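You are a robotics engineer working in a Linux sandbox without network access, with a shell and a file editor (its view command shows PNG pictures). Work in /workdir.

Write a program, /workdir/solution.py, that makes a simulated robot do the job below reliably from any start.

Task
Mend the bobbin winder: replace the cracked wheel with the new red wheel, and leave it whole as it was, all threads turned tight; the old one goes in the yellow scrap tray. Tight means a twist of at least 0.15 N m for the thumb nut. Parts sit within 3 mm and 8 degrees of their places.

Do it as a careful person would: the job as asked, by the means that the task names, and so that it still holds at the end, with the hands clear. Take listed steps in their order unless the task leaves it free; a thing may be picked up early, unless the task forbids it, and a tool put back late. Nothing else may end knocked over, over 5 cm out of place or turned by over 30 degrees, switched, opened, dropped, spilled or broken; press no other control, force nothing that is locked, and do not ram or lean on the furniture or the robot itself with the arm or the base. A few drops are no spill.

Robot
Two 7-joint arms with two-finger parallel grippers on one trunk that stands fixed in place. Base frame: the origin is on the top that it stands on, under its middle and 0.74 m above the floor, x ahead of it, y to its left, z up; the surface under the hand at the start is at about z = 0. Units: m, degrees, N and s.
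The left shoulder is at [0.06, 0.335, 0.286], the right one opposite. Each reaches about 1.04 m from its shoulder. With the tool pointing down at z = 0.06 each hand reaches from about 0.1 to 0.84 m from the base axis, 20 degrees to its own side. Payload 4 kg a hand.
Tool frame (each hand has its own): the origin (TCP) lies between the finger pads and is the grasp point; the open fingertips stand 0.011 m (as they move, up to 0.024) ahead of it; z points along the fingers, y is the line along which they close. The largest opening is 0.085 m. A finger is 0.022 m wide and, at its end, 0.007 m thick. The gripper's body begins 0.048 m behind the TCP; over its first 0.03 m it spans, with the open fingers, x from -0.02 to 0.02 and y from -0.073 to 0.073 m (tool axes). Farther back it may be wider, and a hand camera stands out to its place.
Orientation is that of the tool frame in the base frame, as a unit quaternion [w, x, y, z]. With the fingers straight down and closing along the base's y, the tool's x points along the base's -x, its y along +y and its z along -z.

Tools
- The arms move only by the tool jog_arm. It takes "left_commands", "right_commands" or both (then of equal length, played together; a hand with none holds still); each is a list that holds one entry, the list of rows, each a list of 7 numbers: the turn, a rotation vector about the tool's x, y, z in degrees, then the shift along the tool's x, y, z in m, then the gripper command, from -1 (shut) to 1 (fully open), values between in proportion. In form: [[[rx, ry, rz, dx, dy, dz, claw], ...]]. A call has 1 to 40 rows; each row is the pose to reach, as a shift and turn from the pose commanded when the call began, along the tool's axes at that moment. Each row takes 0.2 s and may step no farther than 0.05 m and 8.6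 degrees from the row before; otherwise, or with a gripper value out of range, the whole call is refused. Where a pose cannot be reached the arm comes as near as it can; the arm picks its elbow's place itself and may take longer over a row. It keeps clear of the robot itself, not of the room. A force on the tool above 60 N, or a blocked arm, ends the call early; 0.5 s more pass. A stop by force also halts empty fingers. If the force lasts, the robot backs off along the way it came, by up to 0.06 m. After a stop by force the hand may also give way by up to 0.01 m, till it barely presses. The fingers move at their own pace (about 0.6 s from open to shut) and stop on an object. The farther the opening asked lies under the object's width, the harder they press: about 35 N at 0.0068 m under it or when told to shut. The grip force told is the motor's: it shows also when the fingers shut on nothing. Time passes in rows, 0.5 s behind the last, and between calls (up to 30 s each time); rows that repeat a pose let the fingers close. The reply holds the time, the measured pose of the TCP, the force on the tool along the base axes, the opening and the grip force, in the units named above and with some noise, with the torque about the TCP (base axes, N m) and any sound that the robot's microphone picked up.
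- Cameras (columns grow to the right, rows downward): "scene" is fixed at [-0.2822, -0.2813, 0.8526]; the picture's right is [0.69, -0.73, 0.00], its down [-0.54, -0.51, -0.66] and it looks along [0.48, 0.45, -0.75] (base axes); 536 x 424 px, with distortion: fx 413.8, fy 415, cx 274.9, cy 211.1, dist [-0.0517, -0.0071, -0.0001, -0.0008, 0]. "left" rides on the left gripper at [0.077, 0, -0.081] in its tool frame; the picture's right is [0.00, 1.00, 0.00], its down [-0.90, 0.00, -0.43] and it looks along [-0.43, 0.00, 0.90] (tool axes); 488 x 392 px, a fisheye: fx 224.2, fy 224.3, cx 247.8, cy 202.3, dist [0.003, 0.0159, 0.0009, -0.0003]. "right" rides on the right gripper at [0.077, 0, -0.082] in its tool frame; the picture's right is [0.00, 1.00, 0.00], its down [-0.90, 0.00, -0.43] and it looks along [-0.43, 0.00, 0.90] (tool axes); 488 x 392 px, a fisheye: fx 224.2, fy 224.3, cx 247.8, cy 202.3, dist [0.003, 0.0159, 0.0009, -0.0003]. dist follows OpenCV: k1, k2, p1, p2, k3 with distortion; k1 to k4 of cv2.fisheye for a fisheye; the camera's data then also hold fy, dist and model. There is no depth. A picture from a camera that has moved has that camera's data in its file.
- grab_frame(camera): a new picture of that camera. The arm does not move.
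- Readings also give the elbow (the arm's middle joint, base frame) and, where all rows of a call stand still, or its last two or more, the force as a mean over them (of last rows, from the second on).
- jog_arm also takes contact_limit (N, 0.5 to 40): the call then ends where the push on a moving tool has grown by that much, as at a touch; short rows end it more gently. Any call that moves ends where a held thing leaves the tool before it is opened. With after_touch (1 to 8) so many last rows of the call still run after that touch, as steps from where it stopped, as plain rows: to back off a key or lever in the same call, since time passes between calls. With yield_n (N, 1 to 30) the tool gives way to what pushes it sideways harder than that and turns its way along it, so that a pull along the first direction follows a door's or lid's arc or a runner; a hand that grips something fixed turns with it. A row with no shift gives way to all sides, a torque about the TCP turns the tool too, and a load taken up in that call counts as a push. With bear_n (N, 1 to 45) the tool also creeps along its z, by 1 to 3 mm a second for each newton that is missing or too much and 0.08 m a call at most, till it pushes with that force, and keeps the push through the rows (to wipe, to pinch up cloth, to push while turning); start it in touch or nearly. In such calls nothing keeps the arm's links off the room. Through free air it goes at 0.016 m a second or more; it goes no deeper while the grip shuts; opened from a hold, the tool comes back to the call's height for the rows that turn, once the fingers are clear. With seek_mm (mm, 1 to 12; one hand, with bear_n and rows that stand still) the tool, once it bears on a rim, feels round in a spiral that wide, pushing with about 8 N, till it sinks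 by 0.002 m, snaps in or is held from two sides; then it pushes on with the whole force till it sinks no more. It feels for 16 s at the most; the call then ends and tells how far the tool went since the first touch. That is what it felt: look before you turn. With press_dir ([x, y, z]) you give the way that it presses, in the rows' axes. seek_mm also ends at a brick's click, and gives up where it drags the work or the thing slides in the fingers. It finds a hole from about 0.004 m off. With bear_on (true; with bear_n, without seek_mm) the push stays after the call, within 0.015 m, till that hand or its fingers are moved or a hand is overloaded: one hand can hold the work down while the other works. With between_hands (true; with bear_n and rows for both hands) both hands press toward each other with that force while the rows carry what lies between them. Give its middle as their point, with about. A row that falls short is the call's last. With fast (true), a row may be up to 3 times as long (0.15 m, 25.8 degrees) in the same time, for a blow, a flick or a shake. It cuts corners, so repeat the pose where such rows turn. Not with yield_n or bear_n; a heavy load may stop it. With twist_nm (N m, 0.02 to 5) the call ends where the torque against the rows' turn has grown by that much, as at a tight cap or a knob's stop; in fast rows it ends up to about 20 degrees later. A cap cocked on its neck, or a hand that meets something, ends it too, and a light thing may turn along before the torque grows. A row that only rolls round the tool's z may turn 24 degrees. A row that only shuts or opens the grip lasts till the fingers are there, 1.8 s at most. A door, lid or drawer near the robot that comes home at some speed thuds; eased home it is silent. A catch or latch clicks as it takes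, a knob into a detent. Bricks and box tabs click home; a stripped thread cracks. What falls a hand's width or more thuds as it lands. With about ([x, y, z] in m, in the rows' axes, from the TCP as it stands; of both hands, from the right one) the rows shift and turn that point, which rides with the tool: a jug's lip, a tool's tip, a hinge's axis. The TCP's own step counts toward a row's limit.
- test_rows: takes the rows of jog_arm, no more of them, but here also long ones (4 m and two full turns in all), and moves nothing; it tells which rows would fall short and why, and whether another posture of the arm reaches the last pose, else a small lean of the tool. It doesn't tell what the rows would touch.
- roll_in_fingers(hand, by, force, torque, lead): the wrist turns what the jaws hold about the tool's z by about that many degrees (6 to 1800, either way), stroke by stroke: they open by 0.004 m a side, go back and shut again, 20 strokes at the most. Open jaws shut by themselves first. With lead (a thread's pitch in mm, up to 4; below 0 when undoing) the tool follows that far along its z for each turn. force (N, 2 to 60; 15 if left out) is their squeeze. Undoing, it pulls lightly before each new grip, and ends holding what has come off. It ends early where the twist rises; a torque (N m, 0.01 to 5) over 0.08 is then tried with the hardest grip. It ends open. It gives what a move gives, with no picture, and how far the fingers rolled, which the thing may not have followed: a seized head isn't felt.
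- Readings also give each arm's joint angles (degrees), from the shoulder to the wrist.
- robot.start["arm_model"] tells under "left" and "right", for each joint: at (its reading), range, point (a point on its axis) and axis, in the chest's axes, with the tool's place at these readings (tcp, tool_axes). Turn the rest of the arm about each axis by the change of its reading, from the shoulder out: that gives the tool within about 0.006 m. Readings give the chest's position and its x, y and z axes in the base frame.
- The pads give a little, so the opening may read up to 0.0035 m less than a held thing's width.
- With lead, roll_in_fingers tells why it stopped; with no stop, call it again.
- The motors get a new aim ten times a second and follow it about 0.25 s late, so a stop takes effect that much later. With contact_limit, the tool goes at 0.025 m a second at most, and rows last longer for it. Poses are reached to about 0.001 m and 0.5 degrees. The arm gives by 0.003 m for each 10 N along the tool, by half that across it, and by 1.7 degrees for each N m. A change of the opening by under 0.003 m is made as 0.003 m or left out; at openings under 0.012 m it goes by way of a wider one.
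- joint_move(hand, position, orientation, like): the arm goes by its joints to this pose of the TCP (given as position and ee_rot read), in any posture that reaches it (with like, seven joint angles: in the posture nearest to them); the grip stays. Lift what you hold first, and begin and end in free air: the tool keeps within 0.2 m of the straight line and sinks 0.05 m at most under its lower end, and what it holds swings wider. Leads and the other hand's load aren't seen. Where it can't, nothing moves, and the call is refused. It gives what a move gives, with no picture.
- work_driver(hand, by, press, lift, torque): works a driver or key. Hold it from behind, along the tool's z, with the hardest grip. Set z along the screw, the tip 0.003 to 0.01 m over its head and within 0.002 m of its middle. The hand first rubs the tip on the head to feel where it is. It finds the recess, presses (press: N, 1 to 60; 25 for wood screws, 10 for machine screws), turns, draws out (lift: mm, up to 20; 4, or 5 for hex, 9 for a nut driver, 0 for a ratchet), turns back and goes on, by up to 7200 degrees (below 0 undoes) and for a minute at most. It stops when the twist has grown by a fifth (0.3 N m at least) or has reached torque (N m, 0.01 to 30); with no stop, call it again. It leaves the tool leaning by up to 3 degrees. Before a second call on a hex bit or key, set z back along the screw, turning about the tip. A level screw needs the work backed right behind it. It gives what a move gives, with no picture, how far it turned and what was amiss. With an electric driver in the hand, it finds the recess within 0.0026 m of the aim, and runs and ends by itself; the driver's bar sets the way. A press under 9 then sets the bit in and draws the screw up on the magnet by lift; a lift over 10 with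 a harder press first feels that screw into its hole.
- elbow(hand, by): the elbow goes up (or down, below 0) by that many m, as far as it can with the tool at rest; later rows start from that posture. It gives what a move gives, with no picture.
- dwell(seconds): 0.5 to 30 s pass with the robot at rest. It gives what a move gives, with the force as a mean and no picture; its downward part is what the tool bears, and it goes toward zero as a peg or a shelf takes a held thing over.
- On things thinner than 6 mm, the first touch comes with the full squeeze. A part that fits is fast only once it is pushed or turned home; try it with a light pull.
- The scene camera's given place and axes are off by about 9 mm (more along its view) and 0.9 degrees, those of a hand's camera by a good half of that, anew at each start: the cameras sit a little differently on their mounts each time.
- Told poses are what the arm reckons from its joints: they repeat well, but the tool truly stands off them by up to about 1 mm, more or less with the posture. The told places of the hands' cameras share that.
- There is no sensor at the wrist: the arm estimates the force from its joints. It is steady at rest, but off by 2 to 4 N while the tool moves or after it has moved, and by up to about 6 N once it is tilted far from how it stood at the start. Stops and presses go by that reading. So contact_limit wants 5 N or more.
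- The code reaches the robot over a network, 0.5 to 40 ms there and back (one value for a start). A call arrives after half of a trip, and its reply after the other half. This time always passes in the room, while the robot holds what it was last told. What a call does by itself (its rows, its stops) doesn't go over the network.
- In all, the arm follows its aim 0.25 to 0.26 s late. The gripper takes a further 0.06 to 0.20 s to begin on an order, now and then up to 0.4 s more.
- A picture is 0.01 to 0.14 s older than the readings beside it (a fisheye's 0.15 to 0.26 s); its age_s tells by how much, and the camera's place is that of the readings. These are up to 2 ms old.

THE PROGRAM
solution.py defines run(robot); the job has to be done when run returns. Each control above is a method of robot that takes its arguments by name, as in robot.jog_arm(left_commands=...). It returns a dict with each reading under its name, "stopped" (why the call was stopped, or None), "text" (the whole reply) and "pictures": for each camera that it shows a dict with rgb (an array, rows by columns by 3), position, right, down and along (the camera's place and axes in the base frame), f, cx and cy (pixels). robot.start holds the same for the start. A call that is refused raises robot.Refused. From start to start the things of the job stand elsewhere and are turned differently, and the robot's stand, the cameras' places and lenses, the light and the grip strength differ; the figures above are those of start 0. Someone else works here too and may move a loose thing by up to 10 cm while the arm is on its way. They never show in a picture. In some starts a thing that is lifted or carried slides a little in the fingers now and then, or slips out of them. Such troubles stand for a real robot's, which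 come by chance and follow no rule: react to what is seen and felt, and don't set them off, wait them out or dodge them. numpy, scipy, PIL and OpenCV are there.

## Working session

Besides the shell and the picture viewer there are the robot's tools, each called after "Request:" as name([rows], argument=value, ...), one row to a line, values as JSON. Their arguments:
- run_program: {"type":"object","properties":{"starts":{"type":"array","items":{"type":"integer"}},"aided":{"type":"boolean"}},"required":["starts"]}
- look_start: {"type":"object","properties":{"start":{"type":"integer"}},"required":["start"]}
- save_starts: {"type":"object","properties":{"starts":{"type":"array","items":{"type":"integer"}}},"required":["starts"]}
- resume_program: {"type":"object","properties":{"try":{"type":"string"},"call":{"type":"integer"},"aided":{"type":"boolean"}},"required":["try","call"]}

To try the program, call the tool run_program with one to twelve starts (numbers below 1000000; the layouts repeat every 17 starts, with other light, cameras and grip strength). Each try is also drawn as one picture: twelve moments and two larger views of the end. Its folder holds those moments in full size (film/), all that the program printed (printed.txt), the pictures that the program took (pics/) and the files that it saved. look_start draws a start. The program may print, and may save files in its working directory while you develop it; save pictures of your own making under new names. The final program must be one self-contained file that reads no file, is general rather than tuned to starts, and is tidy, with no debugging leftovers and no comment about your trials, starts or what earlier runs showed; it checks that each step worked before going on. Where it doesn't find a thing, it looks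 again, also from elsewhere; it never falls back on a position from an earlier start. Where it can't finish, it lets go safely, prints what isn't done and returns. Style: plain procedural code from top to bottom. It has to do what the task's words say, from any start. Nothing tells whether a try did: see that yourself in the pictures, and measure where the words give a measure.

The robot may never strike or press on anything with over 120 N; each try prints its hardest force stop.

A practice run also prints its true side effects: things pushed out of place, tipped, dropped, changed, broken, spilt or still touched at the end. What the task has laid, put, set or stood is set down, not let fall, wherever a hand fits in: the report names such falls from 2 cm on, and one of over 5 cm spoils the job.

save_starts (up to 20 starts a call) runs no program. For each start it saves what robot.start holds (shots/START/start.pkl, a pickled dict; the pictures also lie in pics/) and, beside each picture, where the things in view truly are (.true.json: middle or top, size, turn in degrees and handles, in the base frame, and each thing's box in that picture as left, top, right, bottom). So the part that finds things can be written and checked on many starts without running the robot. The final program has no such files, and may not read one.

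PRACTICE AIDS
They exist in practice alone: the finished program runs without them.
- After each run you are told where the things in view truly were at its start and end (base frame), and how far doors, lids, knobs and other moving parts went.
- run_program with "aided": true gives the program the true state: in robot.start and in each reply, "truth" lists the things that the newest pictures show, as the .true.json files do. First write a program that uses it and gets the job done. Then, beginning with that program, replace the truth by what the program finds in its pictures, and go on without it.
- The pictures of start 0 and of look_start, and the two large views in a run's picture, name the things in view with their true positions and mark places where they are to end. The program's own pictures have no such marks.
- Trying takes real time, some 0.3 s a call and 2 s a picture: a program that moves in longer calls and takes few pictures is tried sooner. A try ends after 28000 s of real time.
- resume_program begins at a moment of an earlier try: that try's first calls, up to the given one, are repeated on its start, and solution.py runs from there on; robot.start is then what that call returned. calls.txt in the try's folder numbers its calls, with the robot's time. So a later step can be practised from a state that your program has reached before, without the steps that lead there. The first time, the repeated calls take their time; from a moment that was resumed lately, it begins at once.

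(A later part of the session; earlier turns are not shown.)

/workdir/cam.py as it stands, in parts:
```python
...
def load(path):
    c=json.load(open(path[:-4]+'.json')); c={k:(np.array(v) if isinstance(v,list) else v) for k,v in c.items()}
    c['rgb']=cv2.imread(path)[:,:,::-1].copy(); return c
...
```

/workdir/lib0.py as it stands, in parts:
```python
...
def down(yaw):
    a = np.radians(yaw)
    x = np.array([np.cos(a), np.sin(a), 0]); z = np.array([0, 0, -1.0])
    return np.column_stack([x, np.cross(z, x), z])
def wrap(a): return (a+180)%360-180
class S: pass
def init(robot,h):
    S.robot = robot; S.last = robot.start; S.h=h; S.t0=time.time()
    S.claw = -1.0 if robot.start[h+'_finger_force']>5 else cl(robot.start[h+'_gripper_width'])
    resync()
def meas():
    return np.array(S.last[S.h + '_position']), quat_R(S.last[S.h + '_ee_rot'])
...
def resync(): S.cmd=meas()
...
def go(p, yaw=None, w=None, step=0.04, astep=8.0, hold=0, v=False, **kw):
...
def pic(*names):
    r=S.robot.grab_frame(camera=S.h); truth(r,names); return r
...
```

```bash
cd /workdir; python3 - <<'E'
import pickle
for s in range(17):
    d=pickle.load(open(f'shots/{s}/start.pkl','rb'))
    print(s,d['left_ee_rot'],d['right_ee_rot'],d['left_joint angles'],d['right_joint angles'],[ (p['rgb'].shape[:2],p['f'],p['model']) for p in d['pictures'].values()][:2])
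E
cat > body.py <<'E'
def use(h):
    S.h=h; S.claw=1.0; resync()
def run(robot):
    init(robot,'right')
    T={t['name']:t for t in robot.start['truth']}
    c=np.array(T['winder cover']['centre']); a=T['winder cover']['yaw']
    work='right' if c[1]>0 else 'left'; idle='left' if work=='right' else 'right'
    for h in (idle,work):
        use(h); s=1 if h=='left' else -1
        p=meas()[0]; go([p[0],p[1],0.37])
        go([0.23,0.2*s,0.37],-20*s,astep=8.5,hold=1,v=True); pic()
        if h==idle: go([0.16,0.66*s,0.37],60*s,v=True)
    base=np.array([0.06,0.33*s]); rad=np.degrees(np.arctan2(*(c[:2]-base)[::-1]))
    y0=a if abs(wrap(a-rad))<90 else a+180
    def d(y): return np.array([np.cos(np.radians(y)),np.sin(np.radians(y))])
    go([*(c[:2]-0.06*d(y0)),0.37],y0,astep=8.5)
    for y,z,b in ((y0,0.24,0.07),(y0,0.13,0.04),(y0+90,0.115,0.04),(y0-90,0.115,0.04)):
        if y==y0-90: go([*c[:2],z],y0,astep=8.5)
        go([*(c[:2]-b*d(y)),z],y,hold=1,astep=8.5,v=True); pic()
    go([*c[:2],0.13],y0,astep=8.5)
    w=np.array(T['red wheel']['centre']) if 'red wheel' in T else None
    if w is not None:
      for dy in (-90,-45,0,45,90):
        p0,R0=S.cmd
        rv=Rot.from_matrix(R0.T@down(y0+dy)).as_rotvec(degrees=True)
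        rows=[[*rv,*(R0.T@(np.array([w[0],w[1],z])-p0)),0.2] for z in (0.13,0.026)]
        t=time.time(); r=robot.test_rows(**{S.h+'_commands':[[[float(x) for x in q] for q in rows]]})
        print(dy,'%.1f'%(time.time()-t),{k:v for k,v in r.items() if k not in('truth','pictures')})
E
cat lib0.py body.py > solution.py
```

```text
0 [0.001, 0.0, 1.0, 0.001] [0.0, 0.0, 1.0, 0.001] [-1.8, 6.6, 31.5, 94.5, -3.5, 79.8, -146.3] [48.5, 21.9, 1.3, 72.6, -0.5, 85.4, 132.8] [((424, 536), 413.8, 'radial'), ((392, 488), 224.2, 'fisheye')]
1 [0.0, 0.001, 1.0, 0.0] [0.001, 0.0, 1.0, 0.0] [44.7, 35.8, 0.1, 45.2, -0.1, 98.9, 135.5] [-1.0, 4.0, 30.4, 97.6, -2.1, 78.9, -148.3] [((424, 536), 460.0, 'radial'), ((392, 488), 224.2, 'fisheye')]
2 [0.0, 0.0, 1.0, 0.0] [0.0, -0.001, 1.0, 0.0] [39.7, 31.0, -2.7, 53.6, 1.4, 95.4, 138.2] [-2.1, 16.8, 33.2, 88.0, -9.3, 78.0, -143.8] [((424, 536), 543.7, 'radial'), ((392, 488), 224.2, 'fisheye')]
3 [0.0, 0.0, 1.0, 0.0] [-0.002, -0.001, 1.0, 0.0] [-29.8, 22.5, 15.4, 83.8, -6.1, 74.5, -134.3] [52.4, 25.9, 2.6, 70.9, -1.3, 83.4, 130.2] [((424, 536), 412.8, 'radial'), ((392, 488), 224.2, 'fisheye')]
4 [0.0, 0.001, 1.0, 0.0] [0.001, 0.0, 1.0, 0.0] [43.1, 33.4, 0.7, 49.5, -0.4, 97.1, 137.5] [-26.4, 24.2, 16.4, 85.2, -7.1, 71.6, -136.4] [((424, 536), 517.4, 'radial'), ((392, 488), 224.2, 'fisheye')]
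5 [0.001, 0.0, 1.0, 0.0] [0.0, 0.0, 1.0, 0.0] [45.9, 36.6, 1.8, 43.8, -1.1, 99.6, 135.4] [15.7, 12.3, 48.2, 97.2, -9.5, 74.7, -145.7] [((424, 536), 489.7, 'radial'), ((392, 488), 224.2, 'fisheye')]
6 [0.0, 0.0, 1.0, 0.0] [0.0, 0.001, 1.0, -0.001] [43.1, 33.4, 0.7, 49.5, -0.4, 97.1, 137.4] [-16.2, 30.3, 28.9, 72.5, -14.2, 80.6, -136.1] [((424, 536), 466.7, 'radial'), ((392, 488), 224.2, 'fisheye')]
7 [-0.001, -0.004, 1.0, 0.0] [0.0, -0.001, 1.0, 0.001] [26.3, 42.6, -52.2, 45.4, 33.2, 102.8, 118.1] [0.5, 6.3, 34.5, 93.6, -3.6, 81.3, -145.5] [((424, 536), 464.9, 'radial'), ((392, 488), 224.2, 'fisheye')]
8 [0.0, 0.0, 1.0, 0.0] [0.001, -0.001, 1.0, -0.001] [53.0, 27.2, 1.3, 64.4, -0.6, 88.4, 128.2] [5.9, 24.9, 45.9, 79.9, -17.7, 82.5, -140.4] [((424, 536), 543.7, 'radial'), ((392, 488), 224.2, 'fisheye')]
9 [0.0, 0.0, 1.0, -0.001] [-0.001, 0.0, 1.0, 0.0] [42.3, 31.2, 2.4, 53.8, -1.3, 94.9, 139.6] [4.0, 7.6, 35.9, 90.9, -4.5, 83.1, -147.7] [((424, 536), 444.7, 'radial'), ((392, 488), 224.2, 'fisheye')]
10 [0.0, 0.0, 1.0, 0.0] [0.0, 0.0, 1.0, 0.001] [0.7, 3.4, 25.1, 100.2, -1.5, 76.7, -155.3] [47.6, 20.8, 1.2, 71.6, -0.5, 87.6, 133.5] [((424, 536), 482.8, 'radial'), ((392, 488), 224.2, 'fisheye')]
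11 [-0.002, 0.001, 1.0, -0.001] [0.001, 0.0, 1.0, 0.0] [45.9, 37.5, 0.4, 42.1, -0.4, 100.4, 134.4] [48.4, 22.8, 89.1, 101.3, -23.3, 79.2, -134.7] [((424, 536), 466.0, 'radial'), ((392, 488), 224.2, 'fisheye')]
12 [0.0, 0.001, 1.0, 0.0] [-0.001, 0.0, 1.0, 0.0] [42.2, 33.6, -1.6, 49.2, 0.9, 97.2, 136.6] [0.2, 6.6, 34.6, 95.8, -3.8, 78.9, -145.1] [((424, 536), 543.7, 'radial'), ((392, 488), 224.2, 'fisheye')]
13 [0.0, 0.0, 1.0, 0.0] [-0.001, 0.0, 1.0, 0.0] [44.4, 35.5, 0.1, 45.8, -0.1, 98.7, 135.7] [-15.4, 25.4, 29.4, 79.4, -12.4, 78.5, -135.2] [((424, 536), 499.7, 'radial'), ((392, 488), 224.2, 'fisheye')]
14 [0.001, 0.0, 1.0, 0.0] [-0.001, 0.001, 1.0, 0.001] [13.6, 27.6, 55.8, 88.8, -23.3, 76.0, -135.2] [52.6, 24.1, 5.2, 72.4, -2.2, 83.6, 132.3] [((424, 536), 491.8, 'radial'), ((392, 488), 224.2, 'fisheye')]
15 [0.0, 0.001, 1.0, 0.0] [0.0, 0.0, 1.0, 0.0] [42.4, 33.7, -1.3, 49.0, 0.7, 97.3, 136.7] [-23.8, 11.6, 18.7, 82.8, -3.7, 86.1, -137.6] [((424, 536), 462.4, 'radial'), ((392, 488), 224.2, 'fisheye')]
16 [0.0, 0.001, 1.0, 0.0] [-0.001, 0.001, 1.0, 0.0] [40.4, 30.9, -0.9, 53.9, 0.4, 95.3, 139.0] [-31.4, 24.1, 13.2, 81.6, -5.5, 75.0, -135.1] [((424, 536), 543.7, 'radial'), ((392, 488), 224.2, 'fisheye')]
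```

Request:
run_program(starts=[1,3,10,11,16,4,14,6], aided=true)

```text
start 1: the program ran to its end; ended at 35 s after 23 calls; force stops 0; side effects: none; picture: runs/008_start1/film.png
truly, at the start (base frame, m): drive wheel middle [0.21, -0.231, 0.034], turned -45.0 degrees; red wheel middle [0.001, -0.168, 0.006], turned -28.0 degrees; winder cover middle [0.23, -0.252, 0.039], turned -45.0 degrees; crank wheel middle [0.21, -0.231, 0.06], turned -45.0 degrees; orange bobbin middle [0.261, -0.282, 0.05], turned -45.0 degrees; thumb nut middle [0.167, -0.188, 0.05], turned -45.0 degrees; thumb nut middle [0.294, -0.315, 0.05], turned -45.0 degrees; cracked wheel middle [0.242, -0.263, 0.02], turned -45.0 degrees; winder scrap top [0.421, -0.499, 0.004], turned -45.0 degrees; leaflet middle [0.413, -0.079, 0.133], turned -33.0 degrees; yellow scrap tray middle [0.421, -0.499, 0.013], turned -45.0 degrees
truly, at the end (base frame, m): drive wheel middle [0.21, -0.231, 0.034], turned -45.0 degrees; winding spindle middle [0.261, -0.282, 0.035], turned -45.0 degrees; red wheel middle [0.001, -0.168, 0.006], turned -28.0 degrees; winder cover middle [0.23, -0.252, 0.039], turned -45.0 degrees; crank wheel middle [0.21, -0.231, 0.06], turned -45.0 degrees; orange bobbin middle [0.261, -0.282, 0.05], turned -45.0 degrees; thumb nut middle [0.167, -0.188, 0.05], turned -45.0 degrees; thumb nut middle [0.294, -0.315, 0.05], turned -45.0 degrees; cracked wheel middle [0.242, -0.263, 0.02], turned -45.0 degrees; winder scrap top [0.421, -0.499, 0.004], turned -45.0 degrees; leaflet middle [0.413, -0.079, 0.133], turned -33.0 degrees; yellow scrap tray middle [0.421, -0.499, 0.013], turned -45.0 degrees
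[-1.8, 0.7, 0.5] w 0.0851 t 21.6
   >> time_s: 21.6 | position: [0.1806, -0.2027, 0.241] | wrist_force: [-1.8, 0.7, 0.5] | wrist_torque: [0.04, -0.06, -0.04] | gripper_width: 0.0851 | finger_force: 0.1 | joint angles: [72.9, 35.5, -7.9, 69.4, 4.8, 75.4, -35.6] yaw -44.9 real 66
go [ 0.2017 -0.2237  0.13  ] err [0.4 0.1 0.2] yaw -44.9  F [-1.9, -0.7, 1.3] w 0.0851 t 23.0
   >> time_s: 23.0 | position: [0.2021, -0.2236, 0.1302] | wrist_force: [-1.9, -0.7, 1.3] | wrist_torque: [0.14, -0.23, -0.13] | gripper_width: 0.0851 | finger_force: 0.1 | joint angles: [71.7, 44.7, -7.2, 73.4, 5.8, 62.3, -34.6] yaw -44.9 real 75
go [ 0.2017 -0.2803  0.115 ] err [-0.  -0.3  0.8] yaw 45.2  F [-2.1, 0.7, -1.4] w 0.0851 t 26.0
   >> time_s: 26.0 | position: [0.2017, -0.2806, 0.1158] | wrist_force: [-2.1, 0.7, -1.4] | wrist_torque: [0.03, -0.05, -0.07] | gripper_width: 0.0851 | finger_force: 0.1 | joint angles: [83.0, 52.8, 14.6, 59.4, -12.5, 69.1, -114.8] yaw 45.2 real 87
go [ 0.23  -0.252  0.115] err [0.2 0.1 0.6] yaw -45.0  F [-2.8, -1.0, -1.1] w 0.0851 t 28.8
go [ 0.2583 -0.2237  0.115 ] err [-0.3 -0.2  0.4] yaw -135.1  F [0.9, -0.3, -0.5] w 0.0851 t 31.8
   >> time_s: 31.8 | position: [0.258, -0.2239, 0.1154] | wrist_force: [0.9, -0.3, -0.5] | wrist_torque: [0.14, 0.19, -0.05] | gripper_width: 0.0851 | finger_force: 0.1 | joint angles: [56.7, 50.8, -28.3, 69.6, 24.1, 65.2, 49.0] yaw -135.1 real 106
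go [ 0.23  -0.252  0.13 ] err [-0.5 -0.8  0.8] yaw -44.7  F [-1.0, 0.2, -1.4] w 0.0851 t 34.6
-90 2.5 {'stopped': None, 'text': 'left hand would fall short: row 1, 2 (row 1: the arm would meet the other arm; short by 0.139 m and 51.0 degrees; another posture of the arm reaches the last pose)', 'left hand would fall short': 'row 1, 2 (row 1: the arm would meet the other arm; short by 0.139 m and 51.0 degrees; another posture of the arm reaches the last pose)'}
-45 1.4 {'stopped': None, 'text': 'left hand would fall short: row 1, 2 (row 1: the arm would meet the other arm; short by 0.117 m and 22.0 degrees; another posture of the arm reaches the last pose)', 'left hand would fall short': 'row 1, 2 (row 1: the arm would meet the other arm; short by 0.117 m and 22.0 degrees; another posture of the arm reaches the last pose)'}
0 0.2 {'stopped': None, 'text': 'every row is in reach', 'every row is in reach': ''}
45 0.6 {'stopped': None, 'text': 'every row is in reach', 'every row is in reach': ''}
90 0.6 {'stopped': None, 'text': 'every row is in reach', 'every row is in reach': ''}

start 3: the program ran to its end; ended at 31 s after 23 calls; force stops 0; side effects: none; picture: runs/008_start3/film.png
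truly, at the start (base frame, m): drive wheel middle [0.185, 0.188, 0.034], turned -90.0 degrees; winding spindle middle [0.185, 0.116, 0.035], turned -90.0 degrees; red wheel middle [0.003, 0.21, 0.006], turned 159.0 degrees; winder cover middle [0.185, 0.159, 0.039], turned -90.0 degrees; crank wheel middle [0.185, 0.188, 0.06], turned -90.0 degrees; orange bobbin middle [0.185, 0.116, 0.05], turned -90.0 degrees; thumb nut middle [0.185, 0.249, 0.05], turned -90.0 degrees; thumb nut middle [0.185, 0.069, 0.05], turned -90.0 degrees; cracked wheel middle [0.185, 0.143, 0.02], turned -90.0 degrees; winder scrap top [0.145, -0.15, 0.004], turned -90.0 degrees; leaflet middle [0.478, 0.202, 0.133], turned -80.0 degrees; yellow scrap tray middle [0.145, -0.15, 0.013], turned -90.0 degrees
truly, at the end (base frame, m): drive wheel middle [0.185, 0.188, 0.034], turned -90.0 degrees; winding spindle middle [0.185, 0.116, 0.035], turned -90.0 degrees; red wheel middle [0.003, 0.21, 0.006], turned 159.0 degrees; winder cover middle [0.185, 0.159, 0.039], turned -90.0 degrees; crank wheel middle [0.185, 0.188, 0.06], turned -90.0 degrees; orange bobbin middle [0.185, 0.116, 0.05], turned -90.0 degrees; thumb nut middle [0.185, 0.249, 0.05], turned -90.0 degrees; thumb nut middle [0.185, 0.069, 0.05], turned -90.0 degrees; cracked wheel middle [0.185, 0.143, 0.02], turned -90.0 degrees; winder scrap top [0.145, -0.15, 0.004], turned -90.0 degrees; leaflet middle [0.478, 0.202, 0.133], turned -80.0 degrees; yellow scrap tray middle [0.145, -0.15, 0.013], turned -90.0 degrees
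so far: 51 N | stops so far: 1 yaw 179.9 real 78
go [0.185 0.159 0.115] err [0.6 0.8 1.1] yaw 89.9  F [0.8, -1.4, 1.1] w 0.085 t 25.4
go [0.145 0.159 0.115] err [0.  0.9 1.5] yaw -0.1  F [0.5, 0.5, -0.2] w 0.085 t 28.3
   >> time_s: 28.3 | position: [0.145, 0.1599, 0.1165] | wrist_force: [0.5, 0.5, -0.2] | wrist_torque: [-0.15, 0.0, 0.04] | gripper_width: 0.085 | finger_force: 0.0 | joint angles: [93.2, 37.5, 21.2, 92.9, -16.4, 52.4, -66.1] | hardest press of base, trunk or arm so far: 51 N | stops so far: 1 yaw -0.1 real 96
go [0.185 0.159 0.13 ] err [0.3 0.8 1.5] yaw 90.0  F [0.8, -0.2, 0.9] w 0.085 t 31.1
-90 0.6 {'stopped': None, 'text': 'every row is in reach', 'every row is in reach': ''}
-45 1.2 {'stopped': None, 'text': 'right hand would fall short: row 1, 2 (row 1: the arm would meet the other arm; short by 0.094 m and 23.0 degrees; no clear posture reaches the last pose from here; it does with the tool turned by [11.0, 11.0, 0.0] degrees about the base axes)', 'right hand would fall short': 'row 1, 2 (row 1: the arm would meet the other arm; short by 0.094 m and 23.0 degrees; no clear posture reaches the last pose from here; it does with the tool turned by [11.0, 11.0, 0.0] degrees about the base axes)'}
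0 1.3 {'stopped': None, 'text': 'right hand would fall short: row 1, 2 (row 1: the arm would meet the other arm; short by 0.106 m and 0.0 degrees; no clear posture reaches the last pose from here; it does with the tool turned by [15.0, 0.0, 0.0] degrees about the base axes)', 'right hand would fall short': 'row 1, 2 (row 1: the arm would meet the other arm; short by 0.106 m and 0.0 degrees; no clear posture reaches the last pose from here; it does with the tool turned by [15.0, 0.0, 0.0] degrees about the base axes)'}
45 1.6 {'stopped': None, 'text': 'right hand would fall short: row 1, 2 (row 1: the arm would meet the other arm; short by 0.113 m and 26.0 degrees; another posture of the arm reaches the last pose)', 'right hand would fall short': 'row 1, 2 (row 1: the arm would meet the other arm; short by 0.113 m and 26.0 degrees; another posture of the arm reaches the last pose)'}
90 2.3 {'stopped': None, 'text': 'right hand would fall short: row 1, 2 (row 1: the arm would meet the other arm; short by 0.096 m and 46.0 degrees; another posture of the arm reaches the last pose)', 'right hand would fall short': 'row 1, 2 (row 1: the arm would meet the other arm; short by 0.096 m and 46.0 degrees; another posture of the arm reaches the last pose)'}

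start 10: the program ran to its end; ended at 31 s after 23 calls; force stops 0; side effects: none; picture: runs/008_start10/film.png
truly, at the start (base frame, m): drive wheel middle [0.185, 0.088, 0.034], turned -90.0 degrees; winding spindle middle [0.185, 0.016, 0.035], turned -90.0 degrees; red wheel middle [0.029, 0.205, 0.006], turned -111.0 degrees; winder cover middle [0.185, 0.059, 0.039], turned -90.0 degrees; crank wheel middle [0.185, 0.088, 0.06], turned -90.0 degrees; orange bobbin middle [0.185, 0.016, 0.05], turned -90.0 degrees; thumb nut middle [0.185, 0.149, 0.05], turned -90.0 degrees; thumb nut middle [0.185, -0.031, 0.05], turned -90.0 degrees; cracked wheel middle [0.185, 0.043, 0.02], turned -90.0 degrees; winder scrap top [0.233, -0.113, 0.004], turned 50.0 degrees; leaflet middle [0.477, -0.052, 0.133], turned -97.0 degrees; yellow scrap tray middle [0.233, -0.113, 0.013], turned 50.0 degrees
truly, at the end (base frame, m): drive wheel middle [0.185, 0.088, 0.034], turned -90.0 degrees; winding spindle middle [0.185, 0.016, 0.035], turned -90.0 degrees; red wheel middle [0.029, 0.205, 0.006], turned -111.0 degrees; winder cover middle [0.185, 0.059, 0.039], turned -90.0 degrees; crank wheel middle [0.185, 0.088, 0.06], turned -90.0 degrees; orange bobbin middle [0.185, 0.016, 0.05], turned -90.0 degrees; thumb nut middle [0.185, 0.149, 0.05], turned -90.0 degrees; thumb nut middle [0.185, -0.031, 0.05], turned -90.0 degrees; cracked wheel middle [0.185, 0.043, 0.02], turned -90.0 degrees; winder scrap top [0.233, -0.113, 0.004], turned 50.0 degrees; yellow scrap tray middle [0.233, -0.113, 0.013], turned 50.0 degrees; leaflet middle [0.477, -0.052, 0.133], turned -97.0 degrees
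2.8, -5.7, 115.7, 3.1, 41.6, 16.8] yaw 89.8 real 69
go [0.225 0.059 0.115] err [ 0.  -0.6 -0.6] yaw -179.9  F [-1.4, 0.4, 0.7] w 0.0852 t 23.1
   >> time_s: 23.1 | position: [0.225, 0.0584, 0.1144] | wrist_force: [-1.4, 0.4, 0.7] | wrist_torque: [-0.12, -0.27, 0.02] | gripper_width: 0.0852 | finger_force: 0.1 | joint angles: [47.0, 32.8, -28.6, 106.6, 21.2, 45.9, 93.4] yaw -179.9 real 81
go [0.185 0.059 0.115] err [ 0.2 -0.1 -0.2] yaw 90.0  F [-1.5, -0.4, 0.9] w 0.0852 t 25.8
go [0.145 0.059 0.115] err [ 0.7 -0.1  0.3] yaw -0.1  F [-1.2, 0.2, 1.1] w 0.0852 t 28.7
   >> time_s: 28.7 | position: [0.1457, 0.0589, 0.1153] | wrist_force: [-1.2, 0.2, 1.1] | wrist_torque: [0.14, -0.23, -0.2] | gripper_width: 0.0852 | finger_force: 0.0 | joint angles: [92.8, 27.6, 21.0, 112.4, -14.0, 42.5, -63.7] yaw -0.1 real 98
go [0.185 0.059 0.13 ] err [ 0.7 -0.4 -0.4] yaw 90.0  F [-1.0, 0.2, 1.6] w 0.0852 t 31.4
-90 1.3 {'stopped': None, 'text': 'every row is in reach', 'every row is in reach': ''}
-45 1.3 {'stopped': None, 'text': 'right hand would fall short: row 1, 2 (row 1: the arm would meet the other arm; short by 0.03 m and 6.0 degrees; no clear posture reaches the last pose from here; it does with the tool turned by [11.0, 11.0, 0.0] degrees about the base axes)', 'right hand would fall short': 'row 1, 2 (row 1: the arm would meet the other arm; short by 0.03 m and 6.0 degrees; no clear posture reaches the last pose from here; it does with the tool turned by [11.0, 11.0, 0.0] degrees about the base axes)'}
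0 2.5 {'stopped': None, 'text': 'right hand would fall short: row 1, 2 (row 1: the arm would meet the other arm; short by 0.044 m and 0.0 degrees; no clear posture reaches the last pose from here; it does with the tool turned by [15.0, 0.0, 0.0] degrees about the base axes)', 'right hand would fall short': 'row 1, 2 (row 1: the arm would meet the other arm; short by 0.044 m and 0.0 degrees; no clear posture reaches the last pose from here; it does with the tool turned by [15.0, 0.0, 0.0] degrees about the base axes)'}
45 0.8 {'stopped': None, 'text': 'right hand would fall short: row 1, 2 (row 1: the arm would meet the other arm; short by 0.028 m and 6.0 degrees; another posture of the arm reaches the last pose)', 'right hand would fall short': 'row 1, 2 (row 1: the arm would meet the other arm; short by 0.028 m and 6.0 degrees; another posture of the arm reaches the last pose)'}
90 0.5 {'stopped': None, 'text': 'every row is in reach', 'every row is in reach': ''}

start 11: the program ran to its end; ended at 34 s after 23 calls; force stops 0; side effects: none; picture: runs/008_start11/film.png
truly, at the start (base frame, m): drive wheel middle [0.21, -0.231, 0.034], turned -45.0 degrees; red wheel middle [0.172, -0.412, 0.006], turned 58.0 degrees; winder cover middle [0.23, -0.252, 0.039], turned -45.0 degrees; crank wheel middle [0.21, -0.231, 0.06], turned -45.0 degrees; orange bobbin middle [0.261, -0.282, 0.05], turned -45.0 degrees; thumb nut middle [0.167, -0.188, 0.05], turned -45.0 degrees; thumb nut middle [0.294, -0.315, 0.05], turned -45.0 degrees; cracked wheel middle [0.242, -0.263, 0.02], turned -45.0 degrees; winder scrap top [0.421, -0.499, 0.004], turned -45.0 degrees; yellow scrap tray middle [0.421, -0.499, 0.013], turned -45.0 degrees; leaflet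 middle [0.328, -0.098, 0.133], turned -36.0 degrees
truly, at the end (base frame, m): drive wheel middle [0.21, -0.231, 0.034], turned -45.0 degrees; winding spindle middle [0.261, -0.282, 0.035], turned -45.0 degrees; red wheel middle [0.172, -0.412, 0.006], turned 58.0 degrees; winder cover middle [0.23, -0.252, 0.039], turned -45.0 degrees; crank wheel middle [0.21, -0.231, 0.06], turned -45.0 degrees; orange bobbin middle [0.261, -0.282, 0.05], turned -45.0 degrees; thumb nut middle [0.167, -0.188, 0.05], turned -45.0 degrees; thumb nut middle [0.294, -0.315, 0.05], turned -45.0 degrees; cracked wheel middle [0.242, -0.263, 0.02], turned -45.0 degrees; winder scrap top [0.421, -0.499, 0.004], turned -45.0 degrees; leaflet middle [0.328, -0.098, 0.133], turned -36.0 degrees; yellow scrap tray middle [0.421, -0.499, 0.013], turned -45.0 degrees
degrees; no clear posture reaches the last pose from here; it does with the tool turned by [-21.0, 21.0, 0.0] degrees about the base axes)', 'left hand would fall short': 'row 1, 2 (row 1: the arm would meet the other arm; short by 0.086 m and 46.0 degrees; no clear posture reaches the last pose from here; it does with the tool turned by [-21.0, 21.0, 0.0] degrees about the base axes)'}
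-45 1.3 {'stopped': None, 'text': 'left hand would fall short: row 1, 2 (row 1: the arm would meet the other arm; short by 0.086 m and 23.0 degrees; no clear posture reaches the last pose from here; it does with the tool turned by [-21.0, 21.0, 0.0] degrees about the base axes)', 'left hand would fall short': 'row 1, 2 (row 1: the arm would meet the other arm; short by 0.086 m and 23.0 degrees; no clear posture reaches the last pose from here; it does with the tool turned by [-21.0, 21.0, 0.0] degrees about the base axes)'}
0 2.2 {'stopped': None, 'text': 'left hand would fall short: row 1, 2 (row 1: the arm would meet the other arm; short by 0.087 m and 0.0 degrees; no clear posture reaches the last pose from here; it does with the tool turned by [-30.0, 0.0, 0.0] degrees about the base axes)', 'left hand would fall short': 'row 1, 2 (row 1: the arm would meet the other arm; short by 0.087 m and 0.0 degrees; no clear posture reaches the last pose from here; it does with the tool turned by [-30.0, 0.0, 0.0] degrees about the base axes)'}
45 1.5 {'stopped': None, 'text': 'left hand would fall short: row 1, 2 (row 1: the arm would meet the other arm; short by 0.086 m and 23.0 degrees; no clear posture reaches the last pose from here; it does with the tool turned by [-30.0, 0.0, 0.0] degrees about the base axes)', 'left hand would fall short': 'row 1, 2 (row 1: the arm would meet the other arm; short by 0.086 m and 23.0 degrees; no clear posture reaches the last pose from here; it does with the tool turned by [-30.0, 0.0, 0.0] degrees about the base axes)'}
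90 1.0 {'stopped': None, 'text': 'left hand would fall short: row 1, 2 (row 1: the arm would meet the other arm; short by 0.086 m and 46.0 degrees; no clear posture reaches the last pose from here; it does with the tool turned by [-21.0, 21.0, 0.0] degrees about the base axes)', 'left hand would fall short': 'row 1, 2 (row 1: the arm would meet the other arm; short by 0.086 m and 46.0 degrees; no clear posture reaches the last pose from here; it does with the tool turned by [-21.0, 21.0, 0.0] degrees about the base axes)'}

start 16: the program ran to its end; ended at 33 s after 23 calls; force stops 0; side effects: none; picture: runs/008_start16/film.png
truly, at the start (base frame, m): drive wheel middle [0.21, -0.231, 0.034], turned -45.0 degrees; red wheel middle [0.065, -0.193, 0.006], turned 80.0 degrees; winder cover middle [0.23, -0.252, 0.039], turned -45.0 degrees; crank wheel middle [0.21, -0.231, 0.06], turned -45.0 degrees; orange bobbin middle [0.261, -0.282, 0.05], turned -45.0 degrees; thumb nut middle [0.167, -0.188, 0.05], turned -45.0 degrees; thumb nut middle [0.294, -0.315, 0.05], turned -45.0 degrees; cracked wheel middle [0.242, -0.263, 0.02], turned -45.0 degrees; winder scrap top [0.311, -0.409, 0.004], turned -171.0 degrees; leaflet middle [0.349, -0.142, 0.133], turned -45.0 degrees; yellow scrap tray middle [0.311, -0.409, 0.013], turned -171.0 degrees
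truly, at the end (base frame, m): drive wheel middle [0.21, -0.231, 0.034], turned -45.0 degrees; winding spindle middle [0.261, -0.282, 0.035], turned -45.0 degrees; red wheel middle [0.065, -0.193, 0.006], turned 80.0 degrees; winder cover middle [0.23, -0.252, 0.039], turned -45.0 degrees; crank wheel middle [0.21, -0.231, 0.06], turned -45.0 degrees; orange bobbin middle [0.261, -0.282, 0.05], turned -45.0 degrees; thumb nut middle [0.167, -0.188, 0.05], turned -45.0 degrees; thumb nut middle [0.294, -0.315, 0.05], turned -45.0 degrees; cracked wheel middle [0.242, -0.263, 0.02], turned -45.0 degrees; winder scrap top [0.311, -0.409, 0.004], turned -171.0 degrees; leaflet middle [0.349, -0.142, 0.133], turned -45.0 degrees; yellow scrap tray middle [0.311, -0.409, 0.013], turned -171.0 degrees
| wrist_force: [1.9, 1.1, 0.8] | wrist_torque: [-0.03, 0.28, 0.07] | gripper_width: 0.0851 | finger_force: 0.0 | joint angles: [70.1, 45.0, -10.2, 73.4, 8.0, 62.4, -36.3] yaw -44.8 real 60
go [ 0.2017 -0.2803  0.115 ] err [-0.3 -0.1 -0.4] yaw 45.0  F [-1.1, 0.5, 2.4] w 0.0851 t 24.2
   >> time_s: 24.2 | position: [0.2014, -0.2804, 0.1146] | wrist_force: [-1.1, 0.5, 2.4] | wrist_torque: [0.0, -0.09, 0.14] | gripper_width: 0.0851 | finger_force: 0.1 | joint angles: [82.0, 52.6, 12.0, 59.8, -10.3, 68.4, -115.8] yaw 45.0 real 69
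go [ 0.23  -0.252  0.115] err [-0.1 -0.5  0.5] yaw -45.0  F [-0.8, 0.5, 2.8] w 0.0851 t 27.0
go [ 0.2583 -0.2237  0.115 ] err [0.3 0.1 0. ] yaw -134.8  F [-0.7, 0.8, 0.2] w 0.0851 t 29.9
   >> time_s: 29.9 | position: [0.2586, -0.2236, 0.115] | wrist_force: [-0.7, 0.8, 0.2] | wrist_torque: [-0.1, -0.23, -0.05] | gripper_width: 0.0851 | finger_force: 0.1 | joint angles: [55.6, 51.1, -30.4, 69.9, 25.7, 65.2, 47.7] yaw -134.8 real 83
go [ 0.23  -0.252  0.13 ] err [-0.3 -0.3  0.8] yaw -44.9  F [0.5, 1.2, 2.6] w 0.0851 t 32.7
-90 2.0 {'stopped': None, 'text': 'left hand would fall short: row 1, 2 (row 1: the arm would meet the other arm; short by 0.096 m and 49.0 degrees; another posture of the arm reaches the last pose)', 'left hand would fall short': 'row 1, 2 (row 1: the arm would meet the other arm; short by 0.096 m and 49.0 degrees; another posture of the arm reaches the last pose)'}
-45 1.7 {'stopped': None, 'text': 'left hand would fall short: row 1, 2 (row 1: the arm would meet the other arm; short by 0.075 m and 19.0 degrees; no clear posture reaches the last pose from here; it does with the tool turned by [-11.0, -11.0, 0.0] degrees about the base axes)', 'left hand would fall short': 'row 1, 2 (row 1: the arm would meet the other arm; short by 0.075 m and 19.0 degrees; no clear posture reaches the last pose from here; it does with the tool turned by [-11.0, -11.0, 0.0] degrees about the base axes)'}
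0 0.7 {'stopped': None, 'text': 'left hand would fall short: row 1, 2 (row 1: the arm would meet the other arm; short by 0.027 m and 0.0 degrees; another posture of the arm reaches the last pose)', 'left hand would fall short': 'row 1, 2 (row 1: the arm would meet the other arm; short by 0.027 m and 0.0 degrees; another posture of the arm reaches the last pose)'}
45 0.2 {'stopped': None, 'text': 'every row is in reach', 'every row is in reach': ''}
90 0.3 {'stopped': None, 'text': 'every row is in reach', 'every row is in reach': ''}

start 4: the program ran to its end; ended at 32 s after 23 calls; force stops 0; side effects: none; picture: runs/008_start4/film.png
truly, at the start (base frame, m): drive wheel middle [0.21, -0.231, 0.034], turned -45.0 degrees; red wheel middle [0.302, -0.199, 0.006], turned -90.0 degrees; winder cover middle [0.23, -0.252, 0.039], turned -45.0 degrees; crank wheel middle [0.21, -0.231, 0.06], turned -45.0 degrees; orange bobbin middle [0.261, -0.282, 0.05], turned -45.0 degrees; thumb nut middle [0.167, -0.188, 0.05], turned -45.0 degrees; thumb nut middle [0.294, -0.315, 0.05], turned -45.0 degrees; cracked wheel middle [0.242, -0.263, 0.02], turned -45.0 degrees; winder scrap top [0.205, -0.373, 0.004], turned -129.0 degrees; leaflet middle [0.456, -0.109, 0.133], turned -46.0 degrees; yellow scrap tray middle [0.205, -0.373, 0.013], turned -129.0 degrees
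truly, at the end (base frame, m): drive wheel middle [0.21, -0.231, 0.034], turned -45.0 degrees; winding spindle middle [0.261, -0.282, 0.035], turned -45.0 degrees; red wheel middle [0.302, -0.199, 0.006], turned -90.0 degrees; winder cover middle [0.23, -0.252, 0.039], turned -45.0 degrees; crank wheel middle [0.21, -0.231, 0.06], turned -45.0 degrees; orange bobbin middle [0.261, -0.282, 0.05], turned -45.0 degrees; thumb nut middle [0.167, -0.188, 0.05], turned -45.0 degrees; thumb nut middle [0.294, -0.315, 0.05], turned -45.0 degrees; cracked wheel middle [0.242, -0.263, 0.02], turned -45.0 degrees; winder scrap top [0.205, -0.373, 0.004], turned -129.0 degrees; yellow scrap tray middle [0.205, -0.373, 0.013], turned -129.0 degrees; leaflet middle [0.456, -0.109, 0.133], turned -46.0 degrees
-0.1  0.2 -0.4] yaw 179.9  F [-1.3, -0.1, 0.0] w 0.0853 t 10.3
go [0.23 0.2  0.37] err [-0.6  0.3 -0.4] yaw -19.7  F [-2.1, -1.7, -1.1] w 0.0853 t 14.8
   >> time_s: 14.8 | position: [0.2294, 0.2003, 0.3696] | wrist_force: [-2.1, -1.7, -1.1] | wrist_torque: [0.38, -0.36, 0.04] | gripper_width: 0.0853 | finger_force: 0.0 | joint angles: [49.9, -14.3, 8.8, 106.9, 2.4, 87.3, -21.8] yaw -19.7 real 42
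go [ 0.1876 -0.2096  0.37  ] err [-0.9  0.6 -1.2] yaw -44.9  F [-0.7, 0.0, 1.0] w 0.0853 t 17.6
go [ 0.1805 -0.2025  0.24  ] err [-0.4  0.2 -0.8] yaw -44.8  F [-2.3, -0.2, 0.2] w 0.0853 t 19.1
   >> time_s: 19.1 | position: [0.1801, -0.2023, 0.2392] | wrist_force: [-2.3, -0.2, 0.2] | wrist_torque: [-0.06, -0.39, 0.0] | gripper_width: 0.0853 | finger_force: 0.0 | joint angles: [72.6, 35.8, -8.6, 69.3, 5.2, 75.6, -36.0] yaw -44.8 real 54
go [ 0.2017 -0.2237  0.13  ] err [ 0.7  0.5 -1.1] yaw -44.9  F [-1.3, -0.2, 0.7] w 0.0853 t 20.4
   >> time_s: 20.4 | position: [0.2024, -0.2232, 0.1289] | wrist_force: [-1.3, -0.2, 0.7] | wrist_torque: [0.05, -0.25, 0.15] | gripper_width: 0.0853 | finger_force: 0.1 | joint angles: [71.4, 44.9, -7.9, 73.4, 6.3, 62.3, -35.0] yaw -44.9 real 59
go [ 0.2017 -0.2803  0.115 ] err [ 0.5  0.6 -0.6] yaw 45.0  F [-1.2, -0.6, 0.7] w 0.0853 t 23.4
   >> time_s: 23.4 | position: [0.2022, -0.2797, 0.1144] | wrist_force: [-1.2, -0.6, 0.7] | wrist_torque: [0.02, -0.13, 0.09] | gripper_width: 0.0853 | finger_force: 0.1 | joint angles: [82.7, 52.8, 13.9, 59.7, -12.1, 68.7, -114.8] yaw 45.0 real 66
go [ 0.23  -0.252  0.115] err [ 0.3  0.5 -0.7] yaw -45.2  F [-2.2, -0.5, 0.2] w 0.0853 t 26.1
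go [ 0.2583 -0.2237  0.115 ] err [-0.1  0.8 -1.3] yaw -135.0  F [-1.8, -1.3, 0.0] w 0.0853 t 29.0
   >> time_s: 29.0 | position: [0.2582, -0.2229, 0.1137] | wrist_force: [-1.8, -1.3, 0.0] | wrist_torque: [0.13, -0.34, 0.05] | gripper_width: 0.0853 | finger_force: 0.1 | joint angles: [56.4, 51.1, -28.8, 69.4, 24.3, 65.6, 48.9] yaw -135.0 real 78
go [ 0.23  -0.252  0.13 ] err [-0.5  0.2 -1. ] yaw -44.9  F [-0.8, -1.3, 1.5] w 0.0853 t 31.8
-90 1.0 {'stopped': None, 'text': 'every row is in reach', 'every row is in reach': ''}
-45 0.2 {'stopped': None, 'text': 'every row is in reach', 'every row is in reach': ''}
0 0.2 {'stopped': None, 'text': 'every row is in reach', 'every row is in reach': ''}
45 0.2 {'stopped': None, 'text': 'every row is in reach', 'every row is in reach': ''}
90 0.2 {'stopped': None, 'text': 'every row is in reach', 'every row is in reach': ''}

start 14: the program ran to its end; ended at 31 s after 23 calls; force stops 0; side effects: none; picture: runs/008_start14/film.png
truly, at the start (base frame, m): drive wheel middle [0.185, 0.188, 0.034], turned -90.0 degrees; winding spindle middle [0.185, 0.116, 0.035], turned -90.0 degrees; red wheel middle [0.049, 0.192, 0.006], turned 152.0 degrees; winder cover middle [0.185, 0.159, 0.039], turned -90.0 degrees; crank wheel middle [0.185, 0.188, 0.06], turned -90.0 degrees; orange bobbin middle [0.185, 0.116, 0.05], turned -90.0 degrees; thumb nut middle [0.185, 0.249, 0.05], turned -90.0 degrees; thumb nut middle [0.185, 0.069, 0.05], turned -90.0 degrees; cracked wheel middle [0.185, 0.143, 0.02], turned -90.0 degrees; winder scrap top [0.145, -0.15, 0.004], turned -90.0 degrees; leaflet middle [0.494, 0.206, 0.133], turned -86.0 degrees; yellow scrap tray middle [0.145, -0.15, 0.013], turned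 -90.0 degrees
truly, at the end (base frame, m): drive wheel middle [0.185, 0.188, 0.034], turned -90.0 degrees; winding spindle middle [0.185, 0.116, 0.035], turned -90.0 degrees; red wheel middle [0.049, 0.192, 0.006], turned 152.0 degrees; winder cover middle [0.185, 0.159, 0.039], turned -90.0 degrees; crank wheel middle [0.185, 0.188, 0.06], turned -90.0 degrees; orange bobbin middle [0.185, 0.116, 0.05], turned -90.0 degrees; thumb nut middle [0.185, 0.249, 0.05], turned -90.0 degrees; thumb nut middle [0.185, 0.069, 0.05], turned -90.0 degrees; cracked wheel middle [0.185, 0.143, 0.02], turned -90.0 degrees; winder scrap top [0.145, -0.15, 0.004], turned -90.0 degrees; leaflet middle [0.494, 0.206, 0.133], turned -86.0 degrees; yellow scrap tray middle [0.145, -0.15, 0.013], turned -90.0 degrees
 hardest press of base, trunk or arm so far: 66 N | stops so far: 1 yaw 89.9 real 59
go [0.225 0.159 0.115] err [1.9 1.5 1.3] yaw 179.8  F [0.0, -0.1, 1.6] w 0.0851 t 22.9
   >> time_s: 22.9 | position: [0.2269, 0.1605, 0.1163] | wrist_force: [0.0, -0.1, 1.6] | wrist_torque: [0.1, 0.1, -0.26] | gripper_width: 0.0851 | finger_force: 0.0 | joint angles: [56.1, 41.8, -25.3, 87.0, 20.2, 55.4, 92.6] | hardest press of base, trunk or arm so far: 66 N | stops so far: 1 yaw 179.8 real 67
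go [0.185 0.159 0.115] err [0.7 1.9 1.4] yaw 89.6  F [-0.7, -0.3, -0.2] w 0.0851 t 25.6
go [0.145 0.159 0.115] err [1.1 1.8 1.1] yaw -0.3  F [0.6, 0.0, -0.4] w 0.0851 t 28.6
   >> time_s: 28.6 | position: [0.1461, 0.1608, 0.1161] | wrist_force: [0.6, 0.0, -0.4] | wrist_torque: [0.16, 0.17, -0.19] | gripper_width: 0.0851 | finger_force: 0.0 | joint angles: [93.7, 37.8, 21.8, 92.6, -16.4, 52.6, -66.4] | hardest press of base, trunk or arm so far: 66 N | stops so far: 1 yaw -0.3 real 78
go [0.185 0.159 0.13 ] err [1.3 1.5 1.1] yaw 90.0  F [-1.3, 0.4, 0.5] w 0.0851 t 31.3
-90 1.1 {'stopped': None, 'text': 'every row is in reach', 'every row is in reach': ''}
-45 0.8 {'stopped': None, 'text': 'right hand would fall short: row 1, 2 (row 1: the arm would meet the other arm; short by 0.009 m and 3.0 degrees; another posture of the arm reaches the last pose)', 'right hand would fall short': 'row 1, 2 (row 1: the arm would meet the other arm; short by 0.009 m and 3.0 degrees; another posture of the arm reaches the last pose)'}
0 0.5 {'stopped': None, 'text': 'right hand would fall short: row 1, 2 (row 1: the arm would meet the other arm; short by 0.045 m and 0.0 degrees; no clear posture reaches the last pose from here; it does with the tool turned by [11.0, 11.0, 0.0] degrees about the base axes)', 'right hand would fall short': 'row 1, 2 (row 1: the arm would meet the other arm; short by 0.045 m and 0.0 degrees; no clear posture reaches the last pose from here; it does with the tool turned by [11.0, 11.0, 0.0] degrees about the base axes)'}
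45 0.8 {'stopped': None, 'text': 'right hand would fall short: row 1, 2 (row 1: the arm would meet the other arm; short by 0.025 m and 8.0 degrees; another posture of the arm reaches the last pose)', 'right hand would fall short': 'row 1, 2 (row 1: the arm would meet the other arm; short by 0.025 m and 8.0 degrees; another posture of the arm reaches the last pose)'}
90 0.3 {'stopped': None, 'text': 'every row is in reach', 'every row is in reach': ''}

start 6: the program ran to its end; ended at 34 s after 23 calls; force stops 0; side effects: none; picture: runs/008_start6/film.png
truly, at the start (base frame, m): drive wheel middle [0.21, -0.231, 0.034], turned -45.0 degrees; winding spindle middle [0.261, -0.282, 0.035], turned -45.0 degrees; red wheel middle [0.263, -0.176, 0.006], turned -139.0 degrees; winder cover middle [0.23, -0.252, 0.039], turned -45.0 degrees; crank wheel middle [0.21, -0.231, 0.06], turned -45.0 degrees; orange bobbin middle [0.261, -0.282, 0.05], turned -45.0 degrees; thumb nut middle [0.167, -0.188, 0.05], turned -45.0 degrees; thumb nut middle [0.294, -0.315, 0.05], turned -45.0 degrees; cracked wheel middle [0.242, -0.263, 0.02], turned -45.0 degrees; winder scrap top [0.421, -0.499, 0.004], turned -45.0 degrees; leaflet middle [0.352, -0.044, 0.133], turned -48.0 degrees; yellow scrap tray middle [0.421, -0.499, 0.013], turned -45.0 degrees
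truly, at the end (base frame, m): drive wheel middle [0.21, -0.231, 0.034], turned -45.0 degrees; winding spindle middle [0.261, -0.282, 0.035], turned -45.0 degrees; red wheel middle [0.263, -0.176, 0.006], turned -139.0 degrees; winder cover middle [0.23, -0.252, 0.039], turned -45.0 degrees; crank wheel middle [0.21, -0.231, 0.06], turned -45.0 degrees; orange bobbin middle [0.261, -0.282, 0.05], turned -45.0 degrees; thumb nut middle [0.167, -0.188, 0.05], turned -45.0 degrees; thumb nut middle [0.294, -0.315, 0.05], turned -45.0 degrees; cracked wheel middle [0.242, -0.263, 0.02], turned -45.0 degrees; winder scrap top [0.421, -0.499, 0.004], turned -45.0 degrees; leaflet middle [0.352, -0.044, 0.133], turned -48.0 degrees; yellow scrap tray middle [0.421, -0.499, 0.013], turned -45.0 degrees
.0406  0.37  ] err [-0.2  0.2 -0.1] yaw 180.0  F [1.5, -0.2, -0.5] w 0.0851 t 10.6
go [0.23 0.2  0.37] err [0.  0.2 0.3] yaw -19.8  F [1.0, -0.2, -1.1] w 0.0851 t 15.1
   >> time_s: 15.1 | position: [0.23, 0.2002, 0.3703] | wrist_force: [1.0, -0.2, -1.1] | wrist_torque: [-0.08, 0.11, 0.21] | gripper_width: 0.0851 | finger_force: 0.0 | joint angles: [49.5, -14.4, 8.5, 106.8, 2.4, 87.3, -21.5] yaw -19.8 real 39
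go [ 0.1876 -0.2096  0.37  ] err [0.  0.3 1.6] yaw -44.9  F [0.1, -0.6, -0.8] w 0.0851 t 18.7
go [ 0.1805 -0.2025  0.24  ] err [0.2 0.8 0.1] yaw -44.9  F [1.1, 0.1, -0.9] w 0.0851 t 21.0
   >> time_s: 21.0 | position: [0.1807, -0.2017, 0.2401] | wrist_force: [1.1, 0.1, -0.9] | wrist_torque: [0.15, 0.01, 0.45] | gripper_width: 0.0851 | finger_force: 0.1 | joint angles: [72.5, 35.5, -8.6, 69.6, 5.2, 75.2, -35.9] yaw -44.9 real 55
go [ 0.2017 -0.2237  0.13  ] err [ 0.2  0.2 -0.1] yaw -44.9  F [0.3, -0.6, -0.7] w 0.0851 t 22.3
   >> time_s: 22.3 | position: [0.2019, -0.2235, 0.1299] | wrist_force: [0.3, -0.6, -0.7] | wrist_torque: [0.15, -0.15, 0.1] | gripper_width: 0.0851 | finger_force: 0.0 | joint angles: [71.4, 44.7, -7.9, 73.4, 6.3, 62.3, -35.0] yaw -44.9 real 62
go [ 0.2017 -0.2803  0.115 ] err [ 0.6  0.1 -0.1] yaw 44.9  F [1.5, -0.5, -0.9] w 0.0851 t 25.3
   >> time_s: 25.3 | position: [0.2023, -0.2802, 0.1149] | wrist_force: [1.5, -0.5, -0.9] | wrist_torque: [0.07, 0.09, 0.07] | gripper_width: 0.0851 | finger_force: 0.0 | joint angles: [82.8, 52.8, 14.0, 59.5, -11.9, 68.9, -114.8] yaw 44.9 real 68
go [ 0.23  -0.252  0.115] err [ 0.4  0.1 -0.2] yaw -45.0  F [0.8, -1.3, -0.3] w 0.0851 t 28.2
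go [ 0.2583 -0.2237  0.115 ] err [ 0.  -0.2  0.3] yaw -135.0  F [0.2, -0.8, 0.5] w 0.0851 t 31.2
   >> time_s: 31.2 | position: [0.2583, -0.2239, 0.1153] | wrist_force: [0.2, -0.8, 0.5] | wrist_torque: [0.25, 0.04, 0.06] | gripper_width: 0.0851 | finger_force: 0.0 | joint angles: [56.3, 51.1, -28.9, 69.1, 24.2, 65.8, 49.0] yaw -135.0 real 80
go [ 0.23  -0.252  0.13 ] err [-0.7 -0.2  0. ] yaw -44.9  F [1.1, -0.7, -1.0] w 0.0851 t 34.0
-90 1.1 {'stopped': None, 'text': 'every row is in reach', 'every row is in reach': ''}
-45 0.3 {'stopped': None, 'text': 'every row is in reach', 'every row is in reach': ''}
0 0.2 {'stopped': None, 'text': 'every row is in reach', 'every row is in reach': ''}
45 0.2 {'stopped': None, 'text': 'every row is in reach', 'every row is in reach': ''}
90 0.3 {'stopped': None, 'text': 'every row is in reach', 'every row is in reach': ''}
```

```bash
cd /workdir; ls -lt --time-style=full-iso runs | head -12
```

```text
total 56
drwxr-xr-x 4 agent agent 4096 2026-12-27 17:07:58.657636522 +0000 008_start6
drwxr-xr-x 4 agent agent 4096 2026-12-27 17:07:58.605636520 +0000 008_start14
drwxr-xr-x 4 agent agent 4096 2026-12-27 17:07:57.909636490 +0000 008_start4
drwxr-xr-x 4 agent agent 4096 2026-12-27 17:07:52.017636242 +0000 008_start16
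drwxr-xr-x 4 agent agent 4096 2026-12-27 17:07:10.605634495 +0000 008_start11
drwxr-xr-x 4 agent agent 4096 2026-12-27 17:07:07.285634355 +0000 008_start3
drwxr-xr-x 4 agent agent 4096 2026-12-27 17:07:07.193634351 +0000 008_start1
drwxr-xr-x 4 agent agent 4096 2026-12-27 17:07:06.913634339 +0000 008_start10
drwxr-xr-x 4 agent agent 4096 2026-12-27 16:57:45.957610679 +0000 007_start0
drwxr-xr-x 4 agent agent 4096 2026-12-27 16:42:50.709572919 +0000 006_start0
drwxr-xr-x 4 agent agent 4096 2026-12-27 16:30:03.733540569 +0000 005_start0
```

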